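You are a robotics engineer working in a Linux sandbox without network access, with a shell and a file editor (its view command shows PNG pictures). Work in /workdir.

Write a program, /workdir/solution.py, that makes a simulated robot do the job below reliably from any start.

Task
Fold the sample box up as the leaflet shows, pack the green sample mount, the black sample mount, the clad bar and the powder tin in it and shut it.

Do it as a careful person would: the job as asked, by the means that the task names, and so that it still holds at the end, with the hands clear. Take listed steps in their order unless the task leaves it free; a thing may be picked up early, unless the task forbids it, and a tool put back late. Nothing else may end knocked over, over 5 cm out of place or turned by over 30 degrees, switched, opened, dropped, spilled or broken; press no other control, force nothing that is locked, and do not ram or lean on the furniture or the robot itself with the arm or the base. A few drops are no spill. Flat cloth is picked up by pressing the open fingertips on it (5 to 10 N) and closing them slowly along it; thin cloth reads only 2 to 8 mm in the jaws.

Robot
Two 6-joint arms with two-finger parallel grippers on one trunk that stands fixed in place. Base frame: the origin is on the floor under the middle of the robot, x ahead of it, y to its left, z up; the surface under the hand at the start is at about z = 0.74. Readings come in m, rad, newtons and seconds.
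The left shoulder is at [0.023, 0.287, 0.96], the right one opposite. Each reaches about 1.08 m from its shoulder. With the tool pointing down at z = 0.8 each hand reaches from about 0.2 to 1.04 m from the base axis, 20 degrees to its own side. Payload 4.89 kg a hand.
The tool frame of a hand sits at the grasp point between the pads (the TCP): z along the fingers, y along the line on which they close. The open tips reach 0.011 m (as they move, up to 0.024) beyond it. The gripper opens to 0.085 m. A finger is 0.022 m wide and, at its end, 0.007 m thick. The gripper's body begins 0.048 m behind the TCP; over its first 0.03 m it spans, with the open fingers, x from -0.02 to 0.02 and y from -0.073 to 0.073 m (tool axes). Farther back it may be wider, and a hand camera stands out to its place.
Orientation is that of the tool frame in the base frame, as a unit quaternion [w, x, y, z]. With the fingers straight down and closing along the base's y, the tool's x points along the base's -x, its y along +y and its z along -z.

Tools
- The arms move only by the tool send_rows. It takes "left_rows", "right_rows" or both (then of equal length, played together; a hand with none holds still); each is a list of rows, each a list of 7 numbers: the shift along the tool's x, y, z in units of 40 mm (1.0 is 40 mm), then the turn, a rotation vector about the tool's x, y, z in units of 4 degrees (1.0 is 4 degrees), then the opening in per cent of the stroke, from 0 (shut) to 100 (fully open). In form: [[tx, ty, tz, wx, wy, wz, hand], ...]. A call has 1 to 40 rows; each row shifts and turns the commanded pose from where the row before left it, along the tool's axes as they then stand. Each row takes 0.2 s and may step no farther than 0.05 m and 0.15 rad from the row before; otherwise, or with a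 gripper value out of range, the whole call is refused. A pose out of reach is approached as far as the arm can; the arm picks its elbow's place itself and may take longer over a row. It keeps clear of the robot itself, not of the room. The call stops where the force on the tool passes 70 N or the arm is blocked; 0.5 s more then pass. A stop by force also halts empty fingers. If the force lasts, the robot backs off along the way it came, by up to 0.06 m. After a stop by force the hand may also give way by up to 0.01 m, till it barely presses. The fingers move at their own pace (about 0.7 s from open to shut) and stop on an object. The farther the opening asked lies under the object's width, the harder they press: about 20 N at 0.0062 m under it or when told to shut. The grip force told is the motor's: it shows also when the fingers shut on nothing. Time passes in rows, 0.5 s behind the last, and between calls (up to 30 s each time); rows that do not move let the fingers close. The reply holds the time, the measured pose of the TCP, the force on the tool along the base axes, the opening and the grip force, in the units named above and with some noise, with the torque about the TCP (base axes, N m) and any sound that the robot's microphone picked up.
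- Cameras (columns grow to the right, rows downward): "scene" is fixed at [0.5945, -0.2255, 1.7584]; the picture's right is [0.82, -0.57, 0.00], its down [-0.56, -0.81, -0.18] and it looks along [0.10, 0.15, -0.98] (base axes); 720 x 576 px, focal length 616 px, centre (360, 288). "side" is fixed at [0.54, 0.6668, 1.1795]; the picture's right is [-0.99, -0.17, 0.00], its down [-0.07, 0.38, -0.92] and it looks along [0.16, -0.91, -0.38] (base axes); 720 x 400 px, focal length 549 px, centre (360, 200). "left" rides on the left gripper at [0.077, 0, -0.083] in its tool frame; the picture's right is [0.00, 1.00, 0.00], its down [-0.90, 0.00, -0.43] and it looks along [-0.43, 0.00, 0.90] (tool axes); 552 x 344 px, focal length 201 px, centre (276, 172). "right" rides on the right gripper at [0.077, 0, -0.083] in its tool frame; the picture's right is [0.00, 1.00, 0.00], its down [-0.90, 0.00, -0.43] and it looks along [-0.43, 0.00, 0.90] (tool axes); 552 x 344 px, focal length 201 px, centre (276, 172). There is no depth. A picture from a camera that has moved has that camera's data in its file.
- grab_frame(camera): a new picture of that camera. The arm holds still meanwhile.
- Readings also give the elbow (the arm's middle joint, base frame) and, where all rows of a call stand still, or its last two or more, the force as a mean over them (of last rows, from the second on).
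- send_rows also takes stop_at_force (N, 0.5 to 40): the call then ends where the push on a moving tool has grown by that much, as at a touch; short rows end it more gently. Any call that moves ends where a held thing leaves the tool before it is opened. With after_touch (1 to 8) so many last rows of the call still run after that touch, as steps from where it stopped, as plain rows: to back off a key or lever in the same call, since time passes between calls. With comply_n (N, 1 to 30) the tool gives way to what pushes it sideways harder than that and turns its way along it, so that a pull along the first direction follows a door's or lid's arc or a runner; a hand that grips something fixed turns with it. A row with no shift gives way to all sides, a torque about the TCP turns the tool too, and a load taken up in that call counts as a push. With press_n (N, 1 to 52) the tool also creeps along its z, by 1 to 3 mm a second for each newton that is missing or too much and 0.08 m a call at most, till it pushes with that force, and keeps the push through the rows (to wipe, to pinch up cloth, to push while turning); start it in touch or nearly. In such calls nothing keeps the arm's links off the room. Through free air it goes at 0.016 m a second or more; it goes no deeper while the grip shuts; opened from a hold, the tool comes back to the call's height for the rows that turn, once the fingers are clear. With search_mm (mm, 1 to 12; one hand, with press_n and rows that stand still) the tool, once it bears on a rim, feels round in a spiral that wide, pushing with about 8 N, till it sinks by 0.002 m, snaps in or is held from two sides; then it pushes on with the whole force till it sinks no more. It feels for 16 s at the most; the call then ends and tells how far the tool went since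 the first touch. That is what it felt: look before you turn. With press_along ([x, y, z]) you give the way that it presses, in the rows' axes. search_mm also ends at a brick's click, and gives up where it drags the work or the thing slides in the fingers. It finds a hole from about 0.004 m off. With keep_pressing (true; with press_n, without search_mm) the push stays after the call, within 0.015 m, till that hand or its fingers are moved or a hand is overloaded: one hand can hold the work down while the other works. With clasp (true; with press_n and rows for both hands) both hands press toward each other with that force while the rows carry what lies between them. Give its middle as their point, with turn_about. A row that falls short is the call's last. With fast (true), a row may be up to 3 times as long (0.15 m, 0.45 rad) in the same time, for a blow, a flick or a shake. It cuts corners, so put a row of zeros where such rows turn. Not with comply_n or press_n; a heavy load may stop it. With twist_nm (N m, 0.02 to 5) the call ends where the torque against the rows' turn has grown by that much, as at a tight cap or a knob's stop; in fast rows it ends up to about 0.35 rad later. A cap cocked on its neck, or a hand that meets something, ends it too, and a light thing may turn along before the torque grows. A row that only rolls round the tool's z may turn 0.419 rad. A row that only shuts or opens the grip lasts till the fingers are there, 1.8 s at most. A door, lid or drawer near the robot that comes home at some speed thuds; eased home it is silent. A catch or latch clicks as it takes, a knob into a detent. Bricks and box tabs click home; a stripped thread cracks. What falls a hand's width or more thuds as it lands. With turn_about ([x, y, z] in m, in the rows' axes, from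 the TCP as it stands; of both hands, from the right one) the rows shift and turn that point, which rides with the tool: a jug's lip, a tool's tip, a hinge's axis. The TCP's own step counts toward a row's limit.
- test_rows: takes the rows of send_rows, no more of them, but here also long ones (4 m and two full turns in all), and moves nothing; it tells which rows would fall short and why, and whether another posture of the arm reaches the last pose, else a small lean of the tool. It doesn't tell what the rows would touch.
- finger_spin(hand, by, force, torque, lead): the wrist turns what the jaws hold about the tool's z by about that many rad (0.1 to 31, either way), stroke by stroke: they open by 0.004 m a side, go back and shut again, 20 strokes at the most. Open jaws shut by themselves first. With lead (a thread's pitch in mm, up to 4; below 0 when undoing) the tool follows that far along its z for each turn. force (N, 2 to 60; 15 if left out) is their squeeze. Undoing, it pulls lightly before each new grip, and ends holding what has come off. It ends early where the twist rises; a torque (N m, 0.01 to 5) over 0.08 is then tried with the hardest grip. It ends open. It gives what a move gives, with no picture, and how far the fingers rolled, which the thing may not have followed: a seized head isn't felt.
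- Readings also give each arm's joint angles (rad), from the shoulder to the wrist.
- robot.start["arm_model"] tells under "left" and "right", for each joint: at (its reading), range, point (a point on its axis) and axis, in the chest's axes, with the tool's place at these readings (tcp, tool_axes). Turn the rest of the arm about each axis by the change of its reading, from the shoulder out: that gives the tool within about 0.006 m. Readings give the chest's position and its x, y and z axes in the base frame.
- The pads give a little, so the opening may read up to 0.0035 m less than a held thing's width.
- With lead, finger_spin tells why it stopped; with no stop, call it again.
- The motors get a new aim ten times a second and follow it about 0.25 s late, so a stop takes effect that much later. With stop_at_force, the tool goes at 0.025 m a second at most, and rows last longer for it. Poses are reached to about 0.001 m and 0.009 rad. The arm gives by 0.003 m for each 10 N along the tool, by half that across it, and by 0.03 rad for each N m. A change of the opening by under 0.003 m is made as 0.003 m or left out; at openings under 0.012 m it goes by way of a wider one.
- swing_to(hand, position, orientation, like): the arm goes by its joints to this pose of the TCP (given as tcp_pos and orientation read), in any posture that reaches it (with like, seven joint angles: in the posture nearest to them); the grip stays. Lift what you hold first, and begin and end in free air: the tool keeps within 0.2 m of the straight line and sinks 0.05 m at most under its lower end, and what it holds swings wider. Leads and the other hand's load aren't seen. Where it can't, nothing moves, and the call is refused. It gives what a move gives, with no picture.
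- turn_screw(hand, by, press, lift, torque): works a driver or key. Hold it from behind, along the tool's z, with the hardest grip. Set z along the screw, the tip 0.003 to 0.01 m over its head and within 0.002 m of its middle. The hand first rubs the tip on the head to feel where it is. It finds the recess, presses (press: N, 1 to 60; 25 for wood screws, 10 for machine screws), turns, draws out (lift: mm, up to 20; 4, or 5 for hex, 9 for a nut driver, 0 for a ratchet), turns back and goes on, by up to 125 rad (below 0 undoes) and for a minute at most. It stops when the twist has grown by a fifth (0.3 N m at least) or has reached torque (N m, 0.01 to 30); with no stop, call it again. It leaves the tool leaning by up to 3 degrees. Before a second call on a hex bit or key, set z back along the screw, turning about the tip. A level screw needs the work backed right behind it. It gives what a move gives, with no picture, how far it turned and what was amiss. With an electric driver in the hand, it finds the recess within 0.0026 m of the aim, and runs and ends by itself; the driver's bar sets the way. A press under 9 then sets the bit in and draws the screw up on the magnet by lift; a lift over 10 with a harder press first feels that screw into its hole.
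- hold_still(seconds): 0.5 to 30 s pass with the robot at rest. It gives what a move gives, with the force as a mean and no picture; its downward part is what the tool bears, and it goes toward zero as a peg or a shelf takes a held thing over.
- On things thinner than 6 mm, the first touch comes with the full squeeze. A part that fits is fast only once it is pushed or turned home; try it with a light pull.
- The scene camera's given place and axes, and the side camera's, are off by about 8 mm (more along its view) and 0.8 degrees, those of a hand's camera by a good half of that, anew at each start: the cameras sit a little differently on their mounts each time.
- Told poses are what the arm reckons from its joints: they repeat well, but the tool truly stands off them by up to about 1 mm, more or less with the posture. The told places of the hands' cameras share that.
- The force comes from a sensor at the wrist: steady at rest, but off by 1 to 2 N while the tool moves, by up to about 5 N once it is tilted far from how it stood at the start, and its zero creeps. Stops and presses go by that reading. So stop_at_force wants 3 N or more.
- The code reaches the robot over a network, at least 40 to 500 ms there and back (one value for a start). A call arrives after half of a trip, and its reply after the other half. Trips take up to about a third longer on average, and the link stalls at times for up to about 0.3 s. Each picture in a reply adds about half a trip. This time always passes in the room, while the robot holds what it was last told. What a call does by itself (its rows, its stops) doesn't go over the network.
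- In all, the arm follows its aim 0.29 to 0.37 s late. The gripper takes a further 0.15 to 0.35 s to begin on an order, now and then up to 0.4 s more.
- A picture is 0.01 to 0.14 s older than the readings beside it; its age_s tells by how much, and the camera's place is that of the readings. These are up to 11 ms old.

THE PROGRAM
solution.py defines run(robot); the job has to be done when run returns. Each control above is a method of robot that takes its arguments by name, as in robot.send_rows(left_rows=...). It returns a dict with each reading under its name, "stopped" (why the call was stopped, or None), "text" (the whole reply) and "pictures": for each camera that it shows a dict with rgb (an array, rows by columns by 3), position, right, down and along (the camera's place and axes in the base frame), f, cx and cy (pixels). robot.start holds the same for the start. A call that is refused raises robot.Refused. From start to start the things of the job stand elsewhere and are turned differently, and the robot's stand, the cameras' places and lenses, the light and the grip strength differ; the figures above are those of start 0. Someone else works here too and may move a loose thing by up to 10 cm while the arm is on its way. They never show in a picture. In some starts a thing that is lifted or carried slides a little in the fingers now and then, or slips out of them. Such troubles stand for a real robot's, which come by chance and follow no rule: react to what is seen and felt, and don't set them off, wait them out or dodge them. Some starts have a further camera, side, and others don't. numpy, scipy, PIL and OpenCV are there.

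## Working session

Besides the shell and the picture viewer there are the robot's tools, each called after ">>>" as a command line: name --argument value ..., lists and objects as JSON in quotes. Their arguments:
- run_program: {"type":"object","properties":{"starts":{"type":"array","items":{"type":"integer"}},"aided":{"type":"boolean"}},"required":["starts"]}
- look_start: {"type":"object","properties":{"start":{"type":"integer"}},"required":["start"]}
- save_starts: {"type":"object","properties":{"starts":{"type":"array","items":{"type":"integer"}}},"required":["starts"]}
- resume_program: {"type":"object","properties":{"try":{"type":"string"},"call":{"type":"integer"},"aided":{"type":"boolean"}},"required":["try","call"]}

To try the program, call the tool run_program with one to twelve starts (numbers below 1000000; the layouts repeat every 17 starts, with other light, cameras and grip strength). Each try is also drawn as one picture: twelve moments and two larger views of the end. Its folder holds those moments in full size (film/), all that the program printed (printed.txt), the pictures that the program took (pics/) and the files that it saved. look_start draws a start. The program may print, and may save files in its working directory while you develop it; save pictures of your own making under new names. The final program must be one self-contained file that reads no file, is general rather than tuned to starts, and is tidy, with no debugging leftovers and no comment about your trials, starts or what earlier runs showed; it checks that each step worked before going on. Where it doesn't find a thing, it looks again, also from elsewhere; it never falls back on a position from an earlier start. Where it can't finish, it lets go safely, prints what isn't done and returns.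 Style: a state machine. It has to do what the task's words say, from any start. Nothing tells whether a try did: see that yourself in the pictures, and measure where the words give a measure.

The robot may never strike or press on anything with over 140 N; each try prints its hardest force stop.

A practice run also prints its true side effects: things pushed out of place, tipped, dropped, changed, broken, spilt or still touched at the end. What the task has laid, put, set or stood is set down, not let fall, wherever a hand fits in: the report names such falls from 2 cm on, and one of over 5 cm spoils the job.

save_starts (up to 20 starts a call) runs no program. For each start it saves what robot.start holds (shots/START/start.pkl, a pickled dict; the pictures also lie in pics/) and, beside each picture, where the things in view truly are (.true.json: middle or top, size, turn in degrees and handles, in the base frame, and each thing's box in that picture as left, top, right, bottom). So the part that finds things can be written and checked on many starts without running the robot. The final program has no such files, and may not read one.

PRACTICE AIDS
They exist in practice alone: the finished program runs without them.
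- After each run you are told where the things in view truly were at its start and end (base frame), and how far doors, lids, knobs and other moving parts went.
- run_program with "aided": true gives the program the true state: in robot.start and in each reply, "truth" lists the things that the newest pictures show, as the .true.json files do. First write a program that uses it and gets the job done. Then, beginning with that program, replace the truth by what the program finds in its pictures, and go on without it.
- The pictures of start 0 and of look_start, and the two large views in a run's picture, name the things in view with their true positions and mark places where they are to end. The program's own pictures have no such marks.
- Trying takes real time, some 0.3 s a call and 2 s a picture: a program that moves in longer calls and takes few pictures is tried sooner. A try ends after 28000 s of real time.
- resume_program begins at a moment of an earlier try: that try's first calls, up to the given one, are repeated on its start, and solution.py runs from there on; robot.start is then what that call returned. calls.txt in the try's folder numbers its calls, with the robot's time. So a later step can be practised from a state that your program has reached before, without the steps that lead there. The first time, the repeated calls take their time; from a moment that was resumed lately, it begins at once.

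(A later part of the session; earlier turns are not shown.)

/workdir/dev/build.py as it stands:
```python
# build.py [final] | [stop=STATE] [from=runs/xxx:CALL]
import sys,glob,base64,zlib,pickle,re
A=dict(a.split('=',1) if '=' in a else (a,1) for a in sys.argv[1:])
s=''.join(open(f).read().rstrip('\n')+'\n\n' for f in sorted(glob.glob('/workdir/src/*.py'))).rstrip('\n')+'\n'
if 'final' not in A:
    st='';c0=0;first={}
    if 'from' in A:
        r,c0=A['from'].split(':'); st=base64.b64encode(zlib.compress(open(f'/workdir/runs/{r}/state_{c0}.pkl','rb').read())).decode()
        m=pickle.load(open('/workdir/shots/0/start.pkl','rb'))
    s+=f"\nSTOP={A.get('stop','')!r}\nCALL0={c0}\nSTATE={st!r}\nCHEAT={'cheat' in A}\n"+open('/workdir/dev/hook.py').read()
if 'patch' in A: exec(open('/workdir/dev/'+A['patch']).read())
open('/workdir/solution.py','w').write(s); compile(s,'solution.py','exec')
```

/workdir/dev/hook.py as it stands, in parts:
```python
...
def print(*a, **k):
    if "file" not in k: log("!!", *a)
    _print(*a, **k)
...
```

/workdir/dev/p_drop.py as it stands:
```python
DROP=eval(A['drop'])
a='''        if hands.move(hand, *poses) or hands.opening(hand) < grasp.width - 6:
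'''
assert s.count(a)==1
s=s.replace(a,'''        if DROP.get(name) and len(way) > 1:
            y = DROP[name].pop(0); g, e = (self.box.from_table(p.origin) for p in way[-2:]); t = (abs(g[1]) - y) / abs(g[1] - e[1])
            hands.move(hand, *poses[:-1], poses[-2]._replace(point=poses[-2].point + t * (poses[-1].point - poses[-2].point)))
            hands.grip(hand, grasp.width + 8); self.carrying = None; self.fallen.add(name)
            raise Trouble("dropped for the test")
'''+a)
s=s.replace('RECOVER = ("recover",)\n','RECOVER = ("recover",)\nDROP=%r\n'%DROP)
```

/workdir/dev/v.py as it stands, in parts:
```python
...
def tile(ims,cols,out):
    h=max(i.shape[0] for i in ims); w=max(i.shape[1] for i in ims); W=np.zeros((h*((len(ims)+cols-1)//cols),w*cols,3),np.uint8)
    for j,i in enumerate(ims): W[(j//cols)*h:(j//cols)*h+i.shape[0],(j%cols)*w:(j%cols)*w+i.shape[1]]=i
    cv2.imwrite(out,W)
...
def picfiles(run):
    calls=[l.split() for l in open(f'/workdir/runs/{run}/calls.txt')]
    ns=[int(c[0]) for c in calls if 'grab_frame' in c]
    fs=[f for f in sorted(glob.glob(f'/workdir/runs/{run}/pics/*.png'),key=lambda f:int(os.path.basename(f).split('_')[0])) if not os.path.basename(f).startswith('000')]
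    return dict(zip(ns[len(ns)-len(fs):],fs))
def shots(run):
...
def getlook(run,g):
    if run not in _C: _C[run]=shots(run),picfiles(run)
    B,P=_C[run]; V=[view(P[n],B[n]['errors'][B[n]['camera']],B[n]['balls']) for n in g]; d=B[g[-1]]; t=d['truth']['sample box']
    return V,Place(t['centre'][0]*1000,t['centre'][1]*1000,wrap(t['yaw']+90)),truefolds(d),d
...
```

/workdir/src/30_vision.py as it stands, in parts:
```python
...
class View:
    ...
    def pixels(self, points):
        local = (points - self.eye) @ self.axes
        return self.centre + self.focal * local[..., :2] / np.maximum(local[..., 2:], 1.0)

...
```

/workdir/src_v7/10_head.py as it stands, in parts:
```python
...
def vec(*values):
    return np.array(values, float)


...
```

```bash
cd /workdir && cat dev/hook.py && cat dev/dry.py | head -60
```

```text
# ================= development hook (not part of the final program)
import pickle, time, traceback, base64
np.set_printoptions(precision=1, suppress=True, linewidth=200)
LOG = open("log.txt", "w"); SHOTS = open("shots.pkl", "wb")
def log(*a): print(*a, file=LOG, flush=True)
def short(n): return "".join(w[0] for w in n.replace("sample box ", "").replace("lid wing","wing").split()) if n not in ("flap", "sample box flap") else "fl"
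class Spy:
    def __init__(s, r): s.r, s.start, s.Refused, s.n, s.job, s.T, s.seen = r, r.start, r.Refused, CALL0, None, {}, {}
    def __getattr__(s, name):
        def call(**k):
            rep = getattr(s.r, name)(**k); s.n += 1; J = s.job
            for t in rep.get("truth") or []: s.T[t["name"]] = t
            if name == "grab_frame":
                pickle.dump(dict(n=s.n, camera=k["camera"], balls=np.vstack([J.hands.balls(h) for h in HANDS]), truth=dict(s.T), box=J.box and tuple(J.box), folds=dict(J.folds), errors=J.errors), SHOTS); SHOTS.flush()
                return rep
            J.hands.reply = rep; box = J.box or TABLE; msg = f"#{s.n} {rep['clock']:.0f}s " + ("wait" if name == "hold_still" else "".join(o[0] for o in k if "rows" not in o))
            for h in HANDS:
                f = box.axes.T @ J.hands.force(h)
                if h + "_rows" in k or name == "hold_still":
                    msg += f" |{h[0]} {box.from_table(J.hands.tip(h))} e{box.axes.T @ (J.hands.measured(h).point - J.hands.aim[h].point)} F{f.round().astype(int)} o{J.hands.opening(h):.1f}".replace("  ", " ").replace("[ ", "[")
                elif np.abs(f).max() > 4: msg += f" |{h[0]} F{f.round().astype(int)}"
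            extra = [l[:70] for l in rep["text"].split("\n") if not l.startswith(("left_", "right_", "chest", "clock", "left joints", "right joints"))]
            log(msg, *extra, s.changes()); return rep
        return call
    def folds(s): return {short(n): round(t["now"]) for n, t in s.T.items() if "now" in t and n.startswith("sample box")}
    def changes(s):
        now = s.folds(); new = {k: v for k, v in now.items() if abs(s.seen.get(k, 0) - v) > 1}; s.seen.update(new)
        return " ".join(f"{k}:{v}" for k, v in new.items())
    def miss(s, place):
        t = s.T.get("sample box")
        return "" if not t else f"miss {place.origin[:2] - np.array(t['centre'][:2]) * 1000} {(place.yaw - t['yaw']) % 180 - 90:.1f}"
class Stop(BaseException): pass
class DevJob(Job):
    def next_state(s):
        st = Job.next_state(s); spy = s.hands.robot
        log(f"== after #{spy.n} next {st} box {np.array(s.box) if s.box else None} cpu {time.process_time():.0f} true {' '.join(f'{k}:{v}' for k, v in spy.folds().items() if v)}")
        d = {k: v for k, v in s.__dict__.items() if k != "hands"}; d["aim"] = s.hands.aim; d["start"] = {k: spy.start[k] for k in ("arm_model", "chest position")}; d["T"] = spy.T
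        pickle.dump(plain(d), open(f"state_{spy.n}.pkl", "wb"))
        if st and STOP and " ".join(st).startswith(STOP): raise Stop
        return st
    def measure(s, views, place):
        unsure = list(s.guesses[0]); f = Job.measure(s, views, place); spy = s.hands.robot; T = spy.folds()
        log(f"   look#{spy.n} match {f.match:.2f} doubt {f.doubt:.2f} moved {f.place.origin[:2] - place.origin[:2]} {f.place.yaw - place.yaw:.1f}", spy.miss(f.place), *[f"{short(n)} {f.folds[n]:.0f}/{T.get(short(n))}" for n in unsure])
        if CHEAT and "sample box" in spy.T:
            folds = {n: spy.T.get("sample box " + n.replace("wing", "lid wing"), spy.T.get("sample box " + n, {})).get("now", f.folds[n]) for n in PANELS}
            t = spy.T["sample box"]; true = Place(t["centre"][0] * 1000, t["centre"][1] * 1000, wrap(t["yaw"] + 90))
            g = fit_box(views, true, folds, (), (4, 2.5)); log(f"      cheat match {g.match:.2f} doubt {g.doubt:.2f}", spy.miss(g.place))
            return Fit(g.place if np.linalg.norm(g.place.origin - true.origin) < 2.2 and abs(wrap(g.place.yaw - true.yaw)) < 1 else true, folds, 1, 0)
        return f
    def map_table(s, view, *a):
        Job.map_table(s, view, *a); T = s.hands.robot.T
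        log(f"   items#{s.hands.robot.n} {view.camera}", *[f"{n[:5]}{'' if p.shape == ITEMS[n] else '[flip]' if p.shape.height == ITEMS[n].height else '[side]'} {np.array(p.place)}" + (f" miss {np.linalg.norm(p.origin[:2] - np.array(T[n]['centre'][:2]) * 1000):.1f}" if n in T else "") for n, p in s.items.items()])
    def carry(s, name, grasp, way, *a):
        log("   carry", name, tuple(grasp), np.array(way[-1])); return Job.carry(s, name, grasp, way, *a)
    def draw_out(s, name):
        log("   draw_out", name); return Job.draw_out(s, name)
    def survey(s):
        Job.survey(s); log("   table", np.array(s.table), s.hands.robot.miss(s.box), {k: v.round(1).tolist() for k, v in s.errors.items()})
KINDS = {c.__name__: c for c in (Place, Table, Hold, Pose, Item, Shape)}
def plain(v):
    if type(v).__name__ in KINDS: return ("NT", type(v).__name__, [plain(x) for x in v])
    if isinstance(v, Area): return ("AREA", np.packbits(v.distances == 0))
    if type(v) is dict: return {k: plain(x) for k, x in v.items()}
    if type(v) is tuple: return ("T", [plain(x) for x in v])
    return v
def rich(v):
    if type(v) is dict: return {k: rich(x) for k, x in v.items()}
    if type(v) is tuple:
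        if v[0] == "NT": return KINDS[v[1]](*map(rich, v[2]))
        if v[0] == "AREA": return Area(np.unpackbits(v[1])[:Area.GRID[..., 0].size].reshape(Area.GRID.shape[:2]))
        return tuple(map(rich, v[1]))
    return v
_print = print
def print(*a, **k):
    if "file" not in k: log("!!", *a)
    _print(*a, **k)
def run(robot):
    spy = Spy(robot)
    if STATE:
        import zlib
        d = rich(pickle.loads(zlib.decompress(base64.b64decode(STATE)))); spy.start = {**d.pop("start"), **robot.hold_still(seconds=0.5)}; spy.T = d.pop("T"); spy.n += 1
    job = spy.job = DevJob(spy)
    if STATE:
        job.hands.aim = d.pop("aim"); job.__dict__.update(d)
        job.items = {n: p if isinstance(p, Item) else Item(ITEMS[n], p) for n, p in job.items.items()}
    try: job.run()
    except Stop: pass
    except Exception: log(traceback.format_exc()); raise
exec(open('/workdir/dev/v.py').read())
import inspect
class Mock:
    class Refused(Exception): pass
    def __init__(s,i):
        s.start=FakeStart(i).start; H=Hands(s); s.P=dict(H.aim); s.arms=H.arms; s.F={h:0 for h in HANDS}; s.t=0; s.worst={}; s.q={h:s.arms[h].zero for h in HANDS}; s.B={h:H.balls(h) for h in HANDS}
    def give(s,h): a=s.P[h].axes; return a@(Hands.GIVE*(a.T@(Z*s.F[h])))
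    def note(s,k,v):
        key=(s.job.state,k); s.worst[key]=min(s.worst.get(key,1e9),v)
    def rep(s,stop=None):
        r={'stopped':stop,'text':'heard: click, click','clock':s.t}; fn=[f.function for f in inspect.stack(0)[:9]]
        for h in HANDS:
            p=s.P[h]; x,y,z,w=Rotation.from_matrix(p.axes).as_quat(); o=p.opening+(10 if 'carry' in fn else 3 if 'bend' in fn else 0)
            r.update({h+'_tcp_pos':(p.point+s.give(h)+TABLE_TOP)/1000,h+'_orientation':[w,x,y,z],h+'_opening':o/1000,h+'_contact_force':[0,0,s.F[h]]})
        return r
    def hold_still(s,seconds): s.t+=seconds+.5; return s.rep()
    def send_rows(s,left_rows=None,right_rows=None,**k):
        R={h:r for h,r in (('left',left_rows),('right',right_rows)) if r}; n=len(list(R.values())[0]); feel='feel' in [f.function for f in inspect.stack(0)[:6]]
        for j in range(n):
            for h in R:
                r=np.array(R[h][j])*(0.5 if feel else 1); p=s.P[h]; assert np.linalg.norm(r[:3])*40<=50 and np.linalg.norm(r[3:6])*4<=8.59
                s.P[h]=Pose(p.point+p.axes@r[:3]*40,p.axes@Rotation.from_rotvec(np.radians(r[3:6]*4)).as_matrix(),R[h][j][6]*STROKE/100)
                g=s.give(h); s.F[h]=k.get('press_n',0)
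                if s.F[h]: s.P[h]=s.P[h]._replace(point=s.P[h].point+g-s.give(h))
            if j%3==0 or j==n-1:
                for h in R:
                    p=s.P[h]._replace(point=s.P[h].point+s.give(h)); q=s.arms[h].solve(p); s.note('elbow '+h[0],-1 if q is None else q[2])
                    if q is not None: s.B[h]=np.vstack([s.arms[h].balls(q),gripper_balls(p)])
                a,b=s.B['left'],s.B['right']; D=(np.linalg.norm(a[:,None,:3]-b[None,:,:3],axis=2)-a[:,None,3]-b[None,:,3]); ii,jj=np.unravel_index(D.argmin(),D.shape)
                if D.min()<8 and 'V' in os.environ: print(s.job.state,round(D.min()),ii-len(a),jj-len(b),s.job.box.from_table(a[ii,:3]).round(),s.job.box.from_table(b[jj,:3]).round())
                s.note('arms',D.min())
                s.note('wall',(b[:,1]-b[:,3]).min()-s.wall)
                s.note('stand',(np.hypot(np.linalg.norm(a[:,:2]-s.stand,axis=1).clip(35)-35,(a[:,2]-153).clip(0))-a[:,3]).min())
        s.t+=0.2*n+0.8; return s.rep('changed' if feel else None)
class Dry(Job):
    def next_state(s):
        st=Job.next_state(s); s.state=st and ' '.join(st[:1] if st[0]=='place' else st).replace(' sample mount',''); s.trace.append(s.state); return st
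    def survey(s):
        s.hands.travel(240,**REST); v=startview(s.i,'scene'); T=truth(s.i); s.box=trueplace(s.i); f=fit_box([v],search_box(v,FLAT,s.box,40,[s.box.yaw]),FLAT); v.eye+=s.box.origin-f.place.origin
        s.table=s.tb; s.items={n:Item(ITEMS[n],Place(*from_base(T[n]['centre'])[:2],T[n]['yaw']*(n=='clad bar'))) for n in ITEMS}
        s.clutter=find_clutter(v,s.table,s.box,FLAT,s.items.values())
    def look(s,*a,**k): return [None]
    def view(s,c): return None
    def box_in(s,v): return Fit(s.goal,s.folds,1,0)
    def place(s,*n): s.goal=strokes(s.box,s.station(n))[0]; Job.place(s,*n)
    def hold_front_wall(s,r):
        try: Job.hold_front_wall(s,r)
        except Trouble: pass
    def shut(s): Job.shut(s); s.done.add('shut')
    def bend(s,n):
        Job.bend(s,n); s.folds.update({'back wall':35.,'lid':20.} if n=='flap' else {'back wall':46.,'lid':24.})
    def map_table(s,v): pass
    def look_for_items(s,*a): pass
    def carry(s,name,grasp,way,*a):
        s.trace.append('[%s %d %d %d>%d,%d]'%(grasp.hand[0],grasp.width,wrap(grasp.camera+s.items[name].place.yaw),grasp.lean,*way[-1][:2])); return Job.carry(s,name,grasp,way,*a)
ItemFinder.near=lambda s,p:p
ItemFinder.__init__=lambda s,*a:None
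for i in map(int,sys.argv[1:]):
    m=Mock(i); j=m.job=Dry(m); j.i=i; j.trace=[]; c=from_base(truth(i)['outer cone']['centre']); m.stand=c[:2]; m.wall=c[1]-230-680; j.tb=Table(c[0]-230,m.wall,c[1]-230); t=time.time(); j.run()
    print(i,j.tb[:1],round(m.t),'s',round(time.time()-t),' '.join(x for x in j.trace if x and x.split()[0] not in ('survey','crease','turn_ears','roll_front','lock_front','pack','shut')))
```

```bash
cd /workdir && grep "==" runs/056_start104/log.txt | cut -c1-110 | tail -12; python3 dev/build.py from=056_start104:396 patch=p_drop.py "drop={'green sample mount':[95],'black sample mount':[84],'clad bar':[100],'powder tin':[88]}" && grep -c "" solution.py
```

```text
== after #307 next ('bend', 'right wing') box [ 600.3 -147.5    5.1] cpu 49 true rfe:90 rs:90 rbe:89 fw:89 wt:
== after #332 next ('bend', 'left wing') box [ 599.7 -146.4    5. ] cpu 57 true rfe:90 rs:90 bw:46 rbe:89 fw:8
== after #357 next ('bend', 'flap') box [ 599.4 -146.7    4.9] cpu 67 true rfe:90 rs:90 bw:46 rbe:89 fw:89 wt:
== after #382 next ('place', 'pack', 'green sample mount') box [ 598.6 -145.     4.7] cpu 81 true rfe:90 rs:90
== after #396 next ('pack', 'green sample mount') box [ 642.  -149.7    4.4] cpu 88 true rfe:90 rs:90 bw:38 rb
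== after #408 next ('pack', 'black sample mount') box [ 642.5 -150.     4.7] cpu 90 true rfe:90 rs:90 bw:38 rb
== after #420 next ('pack', 'clad bar') box [ 642.5 -150.1    4.7] cpu 93 true rfe:90 rs:90 bw:38 rbe:89 fw:89
== after #433 next ('pack', 'powder tin') box [ 642.5 -150.1    4.7] cpu 94 true rfe:90 rs:90 bw:38 rbe:89 fw:
== after #447 next ('pack', 'powder tin') box [ 642.5 -150.1    4.7] cpu 100 true rfe:90 rs:90 bw:38 rbe:89 fw
== after #459 next ('squeeze_flap',) box [ 642.5 -150.1    4.7] cpu 103 true rfe:90 rs:90 bw:38 rbe:89 fw:89 w
== after #483 next ('shut',) box [ 642.5 -150.2    4.6] cpu 110 true rfe:90 rs:90 bw:38 rbe:89 fw:91 wt:90 ls:
== after #516 next None box [ 640.8 -146.1    4.3] cpu 120 true rfe:90 rs:89 bw:91 rbe:90 fw:89 wt:90 ls:89 iw
2043
```

>>> resume_program --try "056_start104" --call 396 --aided true

```text
start 104: the program ran to its end; ended at 1382 s after 191 calls; force stops 0; side effects: none; picture: runs/061_start104/film.png
truly, at the start (base frame, m): sample box middle [0.758, -0.213, 0.741], turned -112.0 degrees; green sample mount middle [0.767, 0.147, 0.75], turned 21.0 degrees; sample box inside top [0.759, -0.214, 0.743], turned -112.0 degrees; black sample mount middle [0.692, -0.015, 0.75], turned -55.0 degrees; clad bar middle [0.675, -0.387, 0.749], turned -23.0 degrees; powder tin middle [0.852, -0.468, 0.752], turned -11.0 degrees; outer cone middle [0.78, 0.265, 0.876], turned -90.0 degrees; union nut middle [0.78, 0.265, 0.839], turned -90.0 degrees; sample box right front ear middle [0.625, -0.279, 0.741], turned to 0.0 degrees (shut 90.0, open 0.0); sample box left front ear middle [0.71, -0.074, 0.741], turned to 0.0 degrees (shut 90.0, open 0.0); sample box right side middle [0.715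, -0.316, 0.741], turned to 0.0 degrees (shut 90.0, open 0.0); sample box inner wall middle [0.627, -0.159, 0.741], turned to 0.0 degrees (shut 90.0, open 0.0); sample box wall top middle [0.648, -0.168, 0.741], turned to 0.0 degrees (shut 90.0, open 0.0); scrap tray middle [0.86, 0.11, 0.752], turned -90.0 degrees; sample box front wall middle [0.669, -0.177, 0.741], turned to -0.0 degrees (shut 90.0, open 0.0)
truly, at the end (base frame, m): sample box middle [0.643, -0.15, 0.741], turned -85.0 degrees; green sample mount middle [0.616, -0.118, 0.753], turned 81.0 degrees; sample box inside top [0.645, -0.15, 0.743], turned -85.0 degrees; black sample mount middle [0.671, -0.113, 0.753], turned 21.0 degrees; clad bar middle [0.672, -0.268, 0.77], turned 115.0 degrees; powder tin middle [0.852, -0.468, 0.752], turned -11.0 degrees; sample box right front ear middle [0.576, -0.224, 0.761], turned to 89.5 degrees (shut 90.0, open 0.0); sample box wall top middle [0.57, -0.156, 0.781], turned to 90.1 degrees (shut 90.0, open 0.0); sample box front wall middle [0.567, -0.157, 0.761], turned to 89.2 degrees (shut 90.0, open 0.0); sample box inner wall middle [0.574, -0.156, 0.761], turned to 88.9 degrees (shut 90.0, open 0.0); sample box right side middle [0.651, -0.241, 0.761], turned to 89.5 degrees (shut 90.0, open 0.0); sample box left front ear middle [0.565, -0.089, 0.761], turned to 89.5 degrees (shut 90.0, open 0.0)
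truly, parts that move: sample box right front ear turns from 90 (shut) to 0 (open) degrees: 0 at the start, -41.8 to 150.4 on the way, 89.5 at the end; sample box left front ear turns from 90 (shut) to 0 (open) degrees: 0 at the start, -41.3 to 154.9 on the way, 89.5 at the end; sample box right side turns from 90 (shut) to 0 (open) degrees: 0 at the start, -0.1 to 149.7 on the way, 89.5 at the end; sample box inner wall turns from 90 (shut) to 0 (open) degrees: 0 at the start, -0.3 to 108.8 on the way, 88.9 at the end; sample box wall top turns from 90 (shut) to 0 (open) degrees: 0 at the start, -0.7 to 98.3 on the way, 90.1 at the end; sample box front wall turns from 90 (shut) to 0 (open) degrees: -0 at the start, -0 to 90.8 on the way, 89.2 at the end; sample box back wall turns from 90 (shut) to 0 (open) degrees: -0 at the start, -0.3 to 45.9 on the way, 38 at the end; sample box right back ear turns from 90 (shut) to 0 (open) degrees: 0 at the start, -41.8 to 152.4 on the way, 88.8 at the end
pack green sample mount: dropped for the test
pack black sample mount: dropped for the test
pack clad bar: dropped for the test
pack clad bar: no way to get at the clad bar
pack clad bar: no way to get at the clad bar
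pack clad bar: no way to get at the clad bar
pack clad bar: no way to get at the clad bar
pack clad bar: no way to get at the clad bar
pack clad bar: no way to get at the clad bar
pack clad bar: no way to get at the clad bar
Gave up at 'pack clad bar'. Not done: packing the clad bar, packing the powder tin, shutting the box.
```

View /workdir/runs/061_start104/film.png

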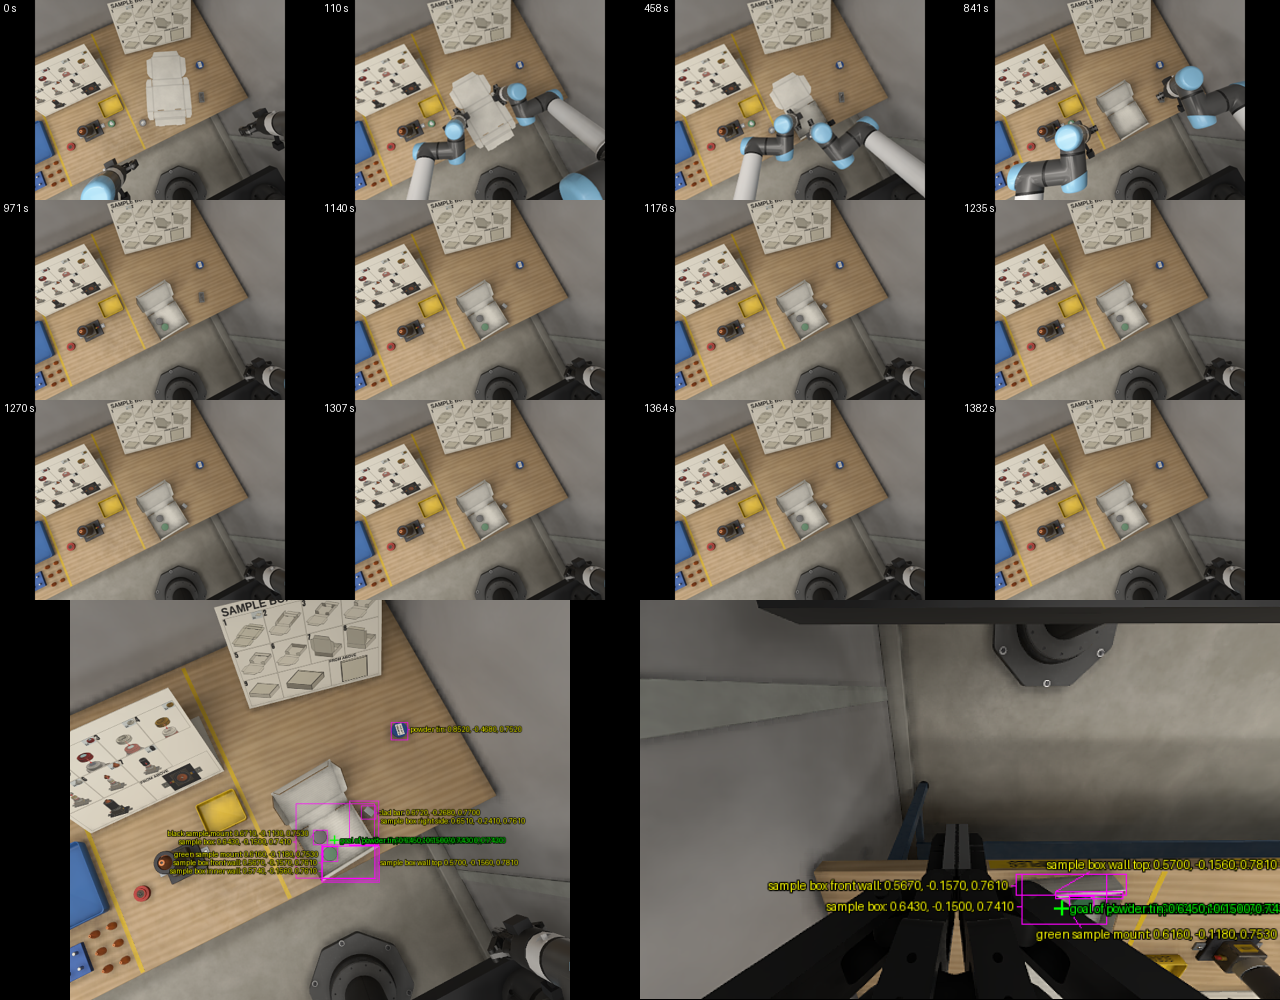

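```bash
cd /workdir && grep -n "==\|items#\|carry\|draw_out\|!!" runs/061_start104/log.txt | cut -c1-230 | head -50
```

```text
1:== after #397 next ('pack', 'green sample mount') box [ 642.  -149.7    4.4] cpu 1 true rfe:90 rs:90 bw:38 rbe:89 fw:89 wt:90 ls:89 iw:89 lbe:89 l:20 lfe:90 rw:66 lw:66 lf:67
4:   items#399 scene green [767.5 149.    0. ] miss 2.1 powde [ 851.5 -468.5    0. ] miss 0.7 clad  [ 674.  -389.5  157. ] miss 2.7 black [683.   60.5   0. ] miss 1.8
5:   carry green sample mount ('left', 40, 210, 0) [ 615.8 -118.1  -25.3]
12:!! pack green sample mount: dropped for the test
19:   items#415 scene powde [ 851.5 -468.5    0. ] miss 0.7 clad  [ 674.  -389.5  157. ] miss 2.7 black [683.   60.5   0. ] miss 1.8 green [612.5 -15.5   0. ] miss 0.7
20:== after #415 next ('pack', 'green sample mount') box [ 642.6 -149.8    4.4] cpu 12 true rfe:90 rs:90 bw:38 rbe:89 fw:89 wt:90 ls:89 iw:89 lbe:89 l:20 lfe:90 rw:66 lw:66 lf:67
23:   items#417 scene powde [ 851.5 -468.5    0. ] miss 0.7 clad  [ 674.  -389.5  157. ] miss 2.7 black [683.   60.5   0. ] miss 1.8 green [612.5 -15.5   0. ] miss 0.7
24:   carry green sample mount ('left', 40, 120, 0) [ 615.8 -118.2   64.7]
34:== after #427 next ('pack', 'black sample mount') box [ 642.5 -150.1    4.7] cpu 15 true rfe:90 rs:90 bw:38 rbe:89 fw:89 wt:90 ls:89 iw:89 lbe:89 l:20 lfe:90 rw:66 lw:66 lf:67
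38:   items#430 scene powde [ 851.5 -468.5    0. ] miss 0.7 clad  [ 674.  -389.5  157. ] miss 2.7 black [683.   60.5   0. ] miss 1.8 green [ 615.8 -118.3   64.7] miss 0.3
39:   carry black sample mount ('left', 40, 180, 0) [ 669.6 -113.8    4.7]
46:!! pack black sample mount: dropped for the test
53:   items#446 scene powde [ 851.5 -468.5    0. ] miss 0.7 clad  [ 674.  -389.5  157. ] miss 2.7 green [ 615.5 -117.7   64.4] miss 0.6 black[flip] [ 657.  -106.5    0. ] miss 2.7
54:== after #446 next ('pack', 'black sample mount') box [ 642.  -149.8    4.4] cpu 24 true rfe:90 rs:90 bw:38 rbe:89 fw:89 wt:90 ls:89 iw:89 lbe:89 l:20 lfe:90 rw:66 lw:66 lf:67
57:   items#448 scene powde [ 851.5 -468.5    0. ] miss 0.7 clad  [ 674.  -389.5  157. ] miss 2.7 green [ 615.8 -118.2   64.7] miss 0.3 black[flip] [ 656.2 -106.3    0. ] miss 2.9
58:   carry black sample mount ('left', 40, 225, 0) [ 669.6 -113.8  -40.3]
68:== after #458 next ('pack', 'clad bar') box [ 642.5 -150.1    4.7] cpu 27 true rfe:90 rs:90 bw:38 rbe:89 fw:89 wt:90 ls:89 iw:89 lbe:89 l:20 lfe:90 rw:66 lw:66 lf:67
72:   items#461 scene powde [ 851.5 -468.5    0. ] miss 0.7 clad  [ 674.  -389.5  157. ] miss 2.7 green [ 615.8 -118.2   64.7] miss 0.3 black[flip] [ 669.6 -113.8  -40.3] miss 1.6
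73:   carry clad bar ('right', 28, 0, 0) [ 677.2 -181.4   94.7]
80:!! pack clad bar: dropped for the test
88:   items#478 scene powde [ 851.5 -468.5    0. ] miss 0.7 green [ 615.6 -117.7   64.4] miss 0.5 black[flip] [ 669.4 -113.6  -40.6] miss 1.7
89:== after #478 next ('find_items',) box [ 642.1 -149.8    4.4] cpu 39 true rfe:90 rs:90 bw:38 rbe:89 fw:89 wt:90 ls:89 iw:89 lbe:89 l:20 lfe:90 rw:66 lw:66 lf:67
92:   items#480 scene powde [ 851.5 -468.5    0. ] miss 0.7 green [ 615.8 -118.2   64.7] miss 0.3 black[flip] [ 669.6 -113.8  -40.3] miss 1.6
95:== after #484 next ('pack', 'clad bar') box [ 642.5 -150.1    4.7] cpu 52 true rfe:90 rs:90 bw:38 rbe:89 fw:89 wt:90 ls:89 iw:89 lbe:89 l:20 lfe:90 rw:66 lw:66 lf:67
98:   items#486 scene powde [ 851.5 -468.5    0. ] miss 0.7 green [ 615.8 -118.3   64.7] miss 0.3 black[flip] [ 669.6 -113.8  -40.3] miss 1.6 clad  [ 689.5 -308.   116. ] miss 43.7
99:   carry clad bar ('right', 28, 0, 0) [ 677.2 -181.4   94.7]
101:== after #488 next ('pack', 'clad bar') box [ 642.5 -150.2    4.7] cpu 59 true rfe:90 rs:90 bw:38 rbe:89 fw:89 wt:90 ls:89 iw:89 lbe:89 l:20 lfe:90 rw:66 lw:66 lf:67
104:   items#490 scene powde [ 851.5 -468.5    0. ] miss 0.7 green [ 615.8 -118.2   64.7] miss 0.3 black[flip] [ 669.6 -113.8  -40.3] miss 1.6
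105:== after #490 next ('find_items',) box [ 642.5 -150.1    4.7] cpu 66 true rfe:90 rs:90 bw:38 rbe:89 fw:89 wt:90 ls:89 iw:89 lbe:89 l:20 lfe:90 rw:66 lw:66 lf:67
108:   items#492 scene powde [ 851.5 -468.5    0. ] miss 0.7 green [ 615.8 -118.2   64.7] miss 0.3 black[flip] [ 669.6 -113.8  -40.3] miss 1.6
111:== after #496 next ('pack', 'clad bar') box [ 642.5 -150.2    4.7] cpu 79 true rfe:90 rs:90 bw:38 rbe:89 fw:89 wt:90 ls:89 iw:89 lbe:89 l:20 lfe:90 rw:66 lw:66 lf:67
114:   items#498 scene powde [ 851.5 -468.5    0. ] miss 0.7 green [ 615.8 -118.2   64.7] miss 0.3 black[flip] [ 669.6 -113.8  -40.3] miss 1.6 clad  [ 858. -499.   75.] miss 296.6
117:   items#500 scene powde [ 851.5 -468.5    0. ] miss 0.7 green [ 615.8 -118.2   64.7] miss 0.3 black[flip] [ 669.6 -113.8  -40.3] miss 1.6 clad  [ 858. -499.   75.] miss 296.6
118:   draw_out clad bar
119:!! pack clad bar: no way to get at the clad bar
125:   items#508 scene powde [ 851.5 -468.5    0. ] miss 0.7 green [ 615.7 -117.7   64.5] miss 0.4 black[flip] [ 669.5 -113.5  -40.5] miss 1.6 clad  [ 858. -499.   75.] miss 296.6
126:== after #508 next ('pack', 'clad bar') box [ 642.3 -149.8    4.5] cpu 102 true rfe:90 rs:90 bw:38 rbe:89 fw:89 wt:90 ls:89 iw:89 lbe:89 l:20 lfe:90 rw:66 lw:66 lf:67
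129:   items#510 scene powde [ 851.5 -468.5    0. ] miss 0.7 green [ 615.8 -118.2   64.7] miss 0.3 black[flip] [ 669.6 -113.8  -40.3] miss 1.6 clad  [ 858. -499.   75.] miss 296.6
132:   items#512 scene powde [ 851.5 -468.5    0. ] miss 0.7 green [ 615.8 -118.2   64.7] miss 0.3 black[flip] [ 669.6 -113.8  -40.3] miss 1.6 clad  [ 858. -499.   75.] miss 296.6
133:   draw_out clad bar
134:!! pack clad bar: no way to get at the clad bar
140:   items#520 scene powde [ 851.5 -468.5    0. ] miss 0.7 green [ 615.3 -117.8   64.3] miss 0.7 black[flip] [ 669.1 -113.7  -40.7] miss 2.0 clad  [ 858. -499.   75.] miss 296.6
141:== after #520 next ('pack', 'clad bar') box [ 641.8 -149.8    4.3] cpu 124 true rfe:90 rs:90 bw:38 rbe:89 fw:89 wt:90 ls:89 iw:89 lbe:89 l:20 lfe:90 rw:66 lw:66 lf:67
144:   items#522 scene powde [ 851.5 -468.5    0. ] miss 0.7 green [ 615.8 -118.2   64.7] miss 0.3 black[flip] [ 669.6 -113.8  -40.3] miss 1.6 clad  [ 858. -499.   75.] miss 296.6
147:   items#524 scene powde [ 851.5 -468.5    0. ] miss 0.7 green [ 615.8 -118.2   64.7] miss 0.3 black[flip] [ 669.6 -113.8  -40.3] miss 1.6 clad  [ 858. -499.   75.] miss 296.6
148:   draw_out clad bar
149:!! pack clad bar: no way to get at the clad bar
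156:   items#533 scene powde [ 851.5 -468.5    0. ] miss 0.7 green [ 615.6 -117.8   64.5] miss 0.5 black[flip] [ 669.4 -113.6  -40.5] miss 1.7 clad  [ 858. -499.   75.] miss 296.6
157:== after #533 next ('pack', 'clad bar') box [ 642.1 -149.8    4.5] cpu 147 true rfe:90 rs:90 bw:38 rbe:89 fw:89 wt:90 ls:89 iw:89 lbe:89 l:20 lfe:90 rw:66 lw:66 lf:67
160:   items#535 scene powde [ 851.5 -468.5    0. ] miss 0.7 green [ 615.8 -118.2   64.7] miss 0.3 black[flip] [ 669.6 -113.7  -40.3] miss 1.6 clad  [ 858. -499.   75.] miss 296.6
```

```bash
cd /workdir && cat dev/t28.py; cat dev/v.py | head -60; ls runs/061_start104/pics | sed -n 1,200p | tr '\n' ' ' | cut -c1-1500
```

```text
exec(open('/workdir/dev/v.py').read())
run=sys.argv[1]
for n in map(int,sys.argv[2:]):
    V,T,F,d=getlook(run,[n]); v=V[0]; F=d['folds']; I=ItemFinder(v,Place(*d['box']),F); tr=d['truth']; print(n,v.camera)
    for name in ITEMS:
        p=from_base(tr[name]['centre']); z=p[2]; p[2]=0
        if not v.shows(p): continue
        out=[]
        for sh in [ITEMS[name]]+ITEMS[name].tumbled():
            s,it=I.locate(sh,spots_round(p,12,3)); out.append(f'{s:.2f}/{np.linalg.norm(it.origin-p):.0f}@{it.place.yaw:.0f}')
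        line=f'   {name[:5]} z{z:.0f} '+' '.join(out)
        if v.camera=='scene':
            sp=table_spots(4,(400,900),(-540,330))
            for o in ITEMS: sp=sp[np.linalg.norm(sp-from_base(tr[o]['centre'])*(1,1,0),axis=1)>(28 if o!=name else 45)]
            loc=ItemFinder.locate; res=[]
            def L(sh,s): r=loc(I,sh,s); res.append(f'{r[0]:.2f}@{r[1].origin[:2].round()}'); return r
            I.locate=L; t=time.time(); I.search({name:[ITEMS[name]]+ITEMS[name].tumbled()},sp); del I.locate; line+=' | false '+' '.join(res)+f' {time.time()-t:.1f}s'
        print(line)
import sys,glob,json,os,pickle,time
import numpy as np,cv2
np.set_printoptions(precision=2,suppress=True,linewidth=170)
for f in sorted(glob.glob('/workdir/src/*.py')): exec(compile(open(f).read(),f,'exec'))
def pic(path):
    c=json.load(open(path.replace('.png','.json'))); c['rgb']=cv2.imread(path)[:,:,::-1].copy(); return c
def view(path,err=None,blockers=()):
    v=View(path.split('_')[-1][:-4],pic(path),np.zeros(6) if err is None else err,blockers); v.path=path; return v
def truth(i):
    T={}
    for f in glob.glob(f'/workdir/shots/{i}/pics/*.true.json'):
        for t in json.load(open(f))['things']: T[t['name']]=t
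    return T
def trueplace(i):
    t=truth(i)['sample box']; return Place(t['centre'][0]*1000,t['centre'][1]*1000,wrap(t['yaw']+90))
def draw(v,place,folds,k=2,reach=2.5):
    im=cv2.resize(v.rgb.astype(np.uint8)[:,:,::-1],None,fx=k,fy=k,interpolation=cv2.INTER_CUBIC)
    E=expected_edges(v,place,folds); F=find_edges(E,reach); m=edge_misses([F],place,folds); ok={(i,f) for i,f,x in zip(F.index,F.face,m) if abs(x)<1}
    for i,f,kind,p in zip(E.index,E.face,E.kind,E.pixel):
        cv2.circle(im,tuple(np.round(((p+0.5)*k-0.5)*8).astype(int)),10,[(0,160,0),(255,120,0),(0,220,220)][kind] if (i,f) in ok else [(0,0,255),(255,0,255),(0,120,255)][kind],-1,cv2.LINE_AA,3)
    return im
def tile(ims,cols,out):
    h=max(i.shape[0] for i in ims); w=max(i.shape[1] for i in ims); W=np.zeros((h*((len(ims)+cols-1)//cols),w*cols,3),np.uint8)
    for j,i in enumerate(ims): W[(j//cols)*h:(j//cols)*h+i.shape[0],(j%cols)*w:(j%cols)*w+i.shape[1]]=i
    cv2.imwrite(out,W)
class FakeStart:
    def __init__(s,i): s.start=pickle.load(open(f'/workdir/shots/{i}/start.pkl','rb'))
def startview(i,cam):
    H=Hands(FakeStart(i)); return View(cam,H.reply['pictures'][cam],np.zeros(6),np.vstack([H.balls(h) for h in HANDS]))
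exec(open('/workdir/dev/hook.py').read().split('KINDS =')[1].split('_print =')[0].join(['KINDS =','']))
def state(run,n): return rich(pickle.load(open(f'/workdir/runs/{run}/state_{n}.pkl','rb')))
def picfiles(run):
    calls=[l.split() for l in open(f'/workdir/runs/{run}/calls.txt')]
    ns=[int(c[0]) for c in calls if 'grab_frame' in c]
    fs=[f for f in sorted(glob.glob(f'/workdir/runs/{run}/pics/*.png'),key=lambda f:int(os.path.basename(f).split('_')[0])) if not os.path.basename(f).startswith('000')]
    return dict(zip(ns[len(ns)-len(fs):],fs))
def shots(run):
    out={}
    p=f'/workdir/runs/{run}/shots.pkl'
    if os.path.exists(p):
        f=open(p,'rb')
        while True:
            try: d=pickle.load(f); out[d['n']]=d
            except EOFError: break
    return out
def runviews(run,ns,S):
    out=[]; P=picfiles(run); B=shots(run)
    for n in ns:
        f=P[n]; c=f.split('_')[-1][:-4]
        out.append(view(f,S['errors'][c],B[n]['balls'] if n in B else ()))
    return out

def truefolds(d):
    T=d['truth']; F={}
    for n in PANELS:
        t=T.get('sample box '+n.replace('wing','lid wing').replace('flap','lid flap'))
        F[n]=t['now'] if t and 'now' in t else d['folds'][n]
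    if F['lid']>80: F['back wall']=89.; F['left wing']=F['right wing']=87.
    return F
def looks(run):
448_scene.json 448_scene.png 451_scene.json 451_scene.png 453_left.json 453_left.png 463_scene.json 463_scene.png 465_left.json 465_left.png 466_right.json 466_right.png 467_scene.json 467_scene.png 469_scene.json 469_scene.png 471_left.json 471_left.png 482_scene.json 482_scene.png 484_left.json 484_left.png 494_scene.json 494_scene.png 496_left.json 496_left.png 497_right.json 497_right.png 498_scene.json 498_scene.png 500_scene.json 500_scene.png 502_left.json 502_left.png 513_scene.json 513_scene.png 515_right.json 515_right.png 525_scene.json 525_scene.png 528_left.json 528_left.png 529_right.json 529_right.png 530_scene.json 530_scene.png 532_scene.json 532_scene.png 534_left.json 534_left.png 536_scene.json 536_scene.png 538_scene.json 538_scene.png 540_right.json 540_right.png 542_scene.json 542_scene.png 544_scene.json 544_scene.png 546_left.json 546_left.png 548_scene.json 548_scene.png 550_scene.json 550_scene.png 552_scene.json 552_scene.png 556_scene.json 556_scene.png 558_left.json 558_left.png 559_right.json 559_right.png 560_scene.json 560_scene.png 562_scene.json 562_scene.png 564_scene.json 564_scene.png 568_scene.json 568_scene.png 570_left.json 570_left.png 571_right.json 571_right.png 572_scene.json 572_scene.png 574_scene.json 574_scene.png 576_scene.json 576_scene.png 580_scene.json 580_scene.png 583_left.json 583_left.png 584_right.json 584_right.png 585_scene.json 585_scene.png 587_scene.json 587_scene.png 589_scene.json 589_scene.png 593_scene.json 5
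```

```bash
cd /workdir && sed -n 60,90p dev/v.py; python3 - <<'E'
exec(open('/workdir/dev/v.py').read())
run='061_start104'
P=picfiles(run); B=shots(run)
print([(n,B[n]['camera']) for n in B if 470<n<500])
ims=[]
for n in (478,480,482,484,488,494,496):
    if n not in B: continue
    V,T,F,d=getlook(run,[n]); v=V[0]
    im=v.rgb.astype(np.uint8)[:,:,::-1].copy()
    if v.camera=='scene':
        c=v.pixels(vec(760,-380,0)).astype(int); im=cv2.resize(im[c[1]-86:c[1]+86,c[0]-138:c[0]+138],None,fx=2,fy=2,interpolation=cv2.INTER_CUBIC)
    cv2.putText(im,f'{n} {v.camera}',(5,20),0,0.6,(0,255,255),2); ims.append(im)
tile(ims,3,'/workdir/dev/o.png')
E
```

```text
def looks(run):
    """groups of consecutive pictures"""
    B=shots(run); P=picfiles(run); out=[]
    for n in sorted(B):
        if out and out[-1][-1]==n-1: out[-1].append(n)
        else: out.append([n])
    return [g for g in out if B[g[-1]]['camera']=='scene' and B[g[0]]['box'] and any(np.any(e) for e in B[g[0]]['errors'].values())]
_C={}
def getlook(run,g):
    if run not in _C: _C[run]=shots(run),picfiles(run)
    B,P=_C[run]; V=[view(P[n],B[n]['errors'][B[n]['camera']],B[n]['balls']) for n in g]; d=B[g[-1]]; t=d['truth']['sample box']
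    return V,Place(t['centre'][0]*1000,t['centre'][1]*1000,wrap(t['yaw']+90)),truefolds(d),d
def short(n): return "".join(w[0] for w in n.split()) if n!='flap' else 'fl'
[(473, 'scene'), (476, 'left'), (477, 'right'), (478, 'scene'), (480, 'scene'), (482, 'left'), (484, 'scene'), (486, 'scene'), (488, 'right'), (490, 'scene'), (492, 'scene'), (494, 'left'), (496, 'scene'), (498, 'scene')]
```

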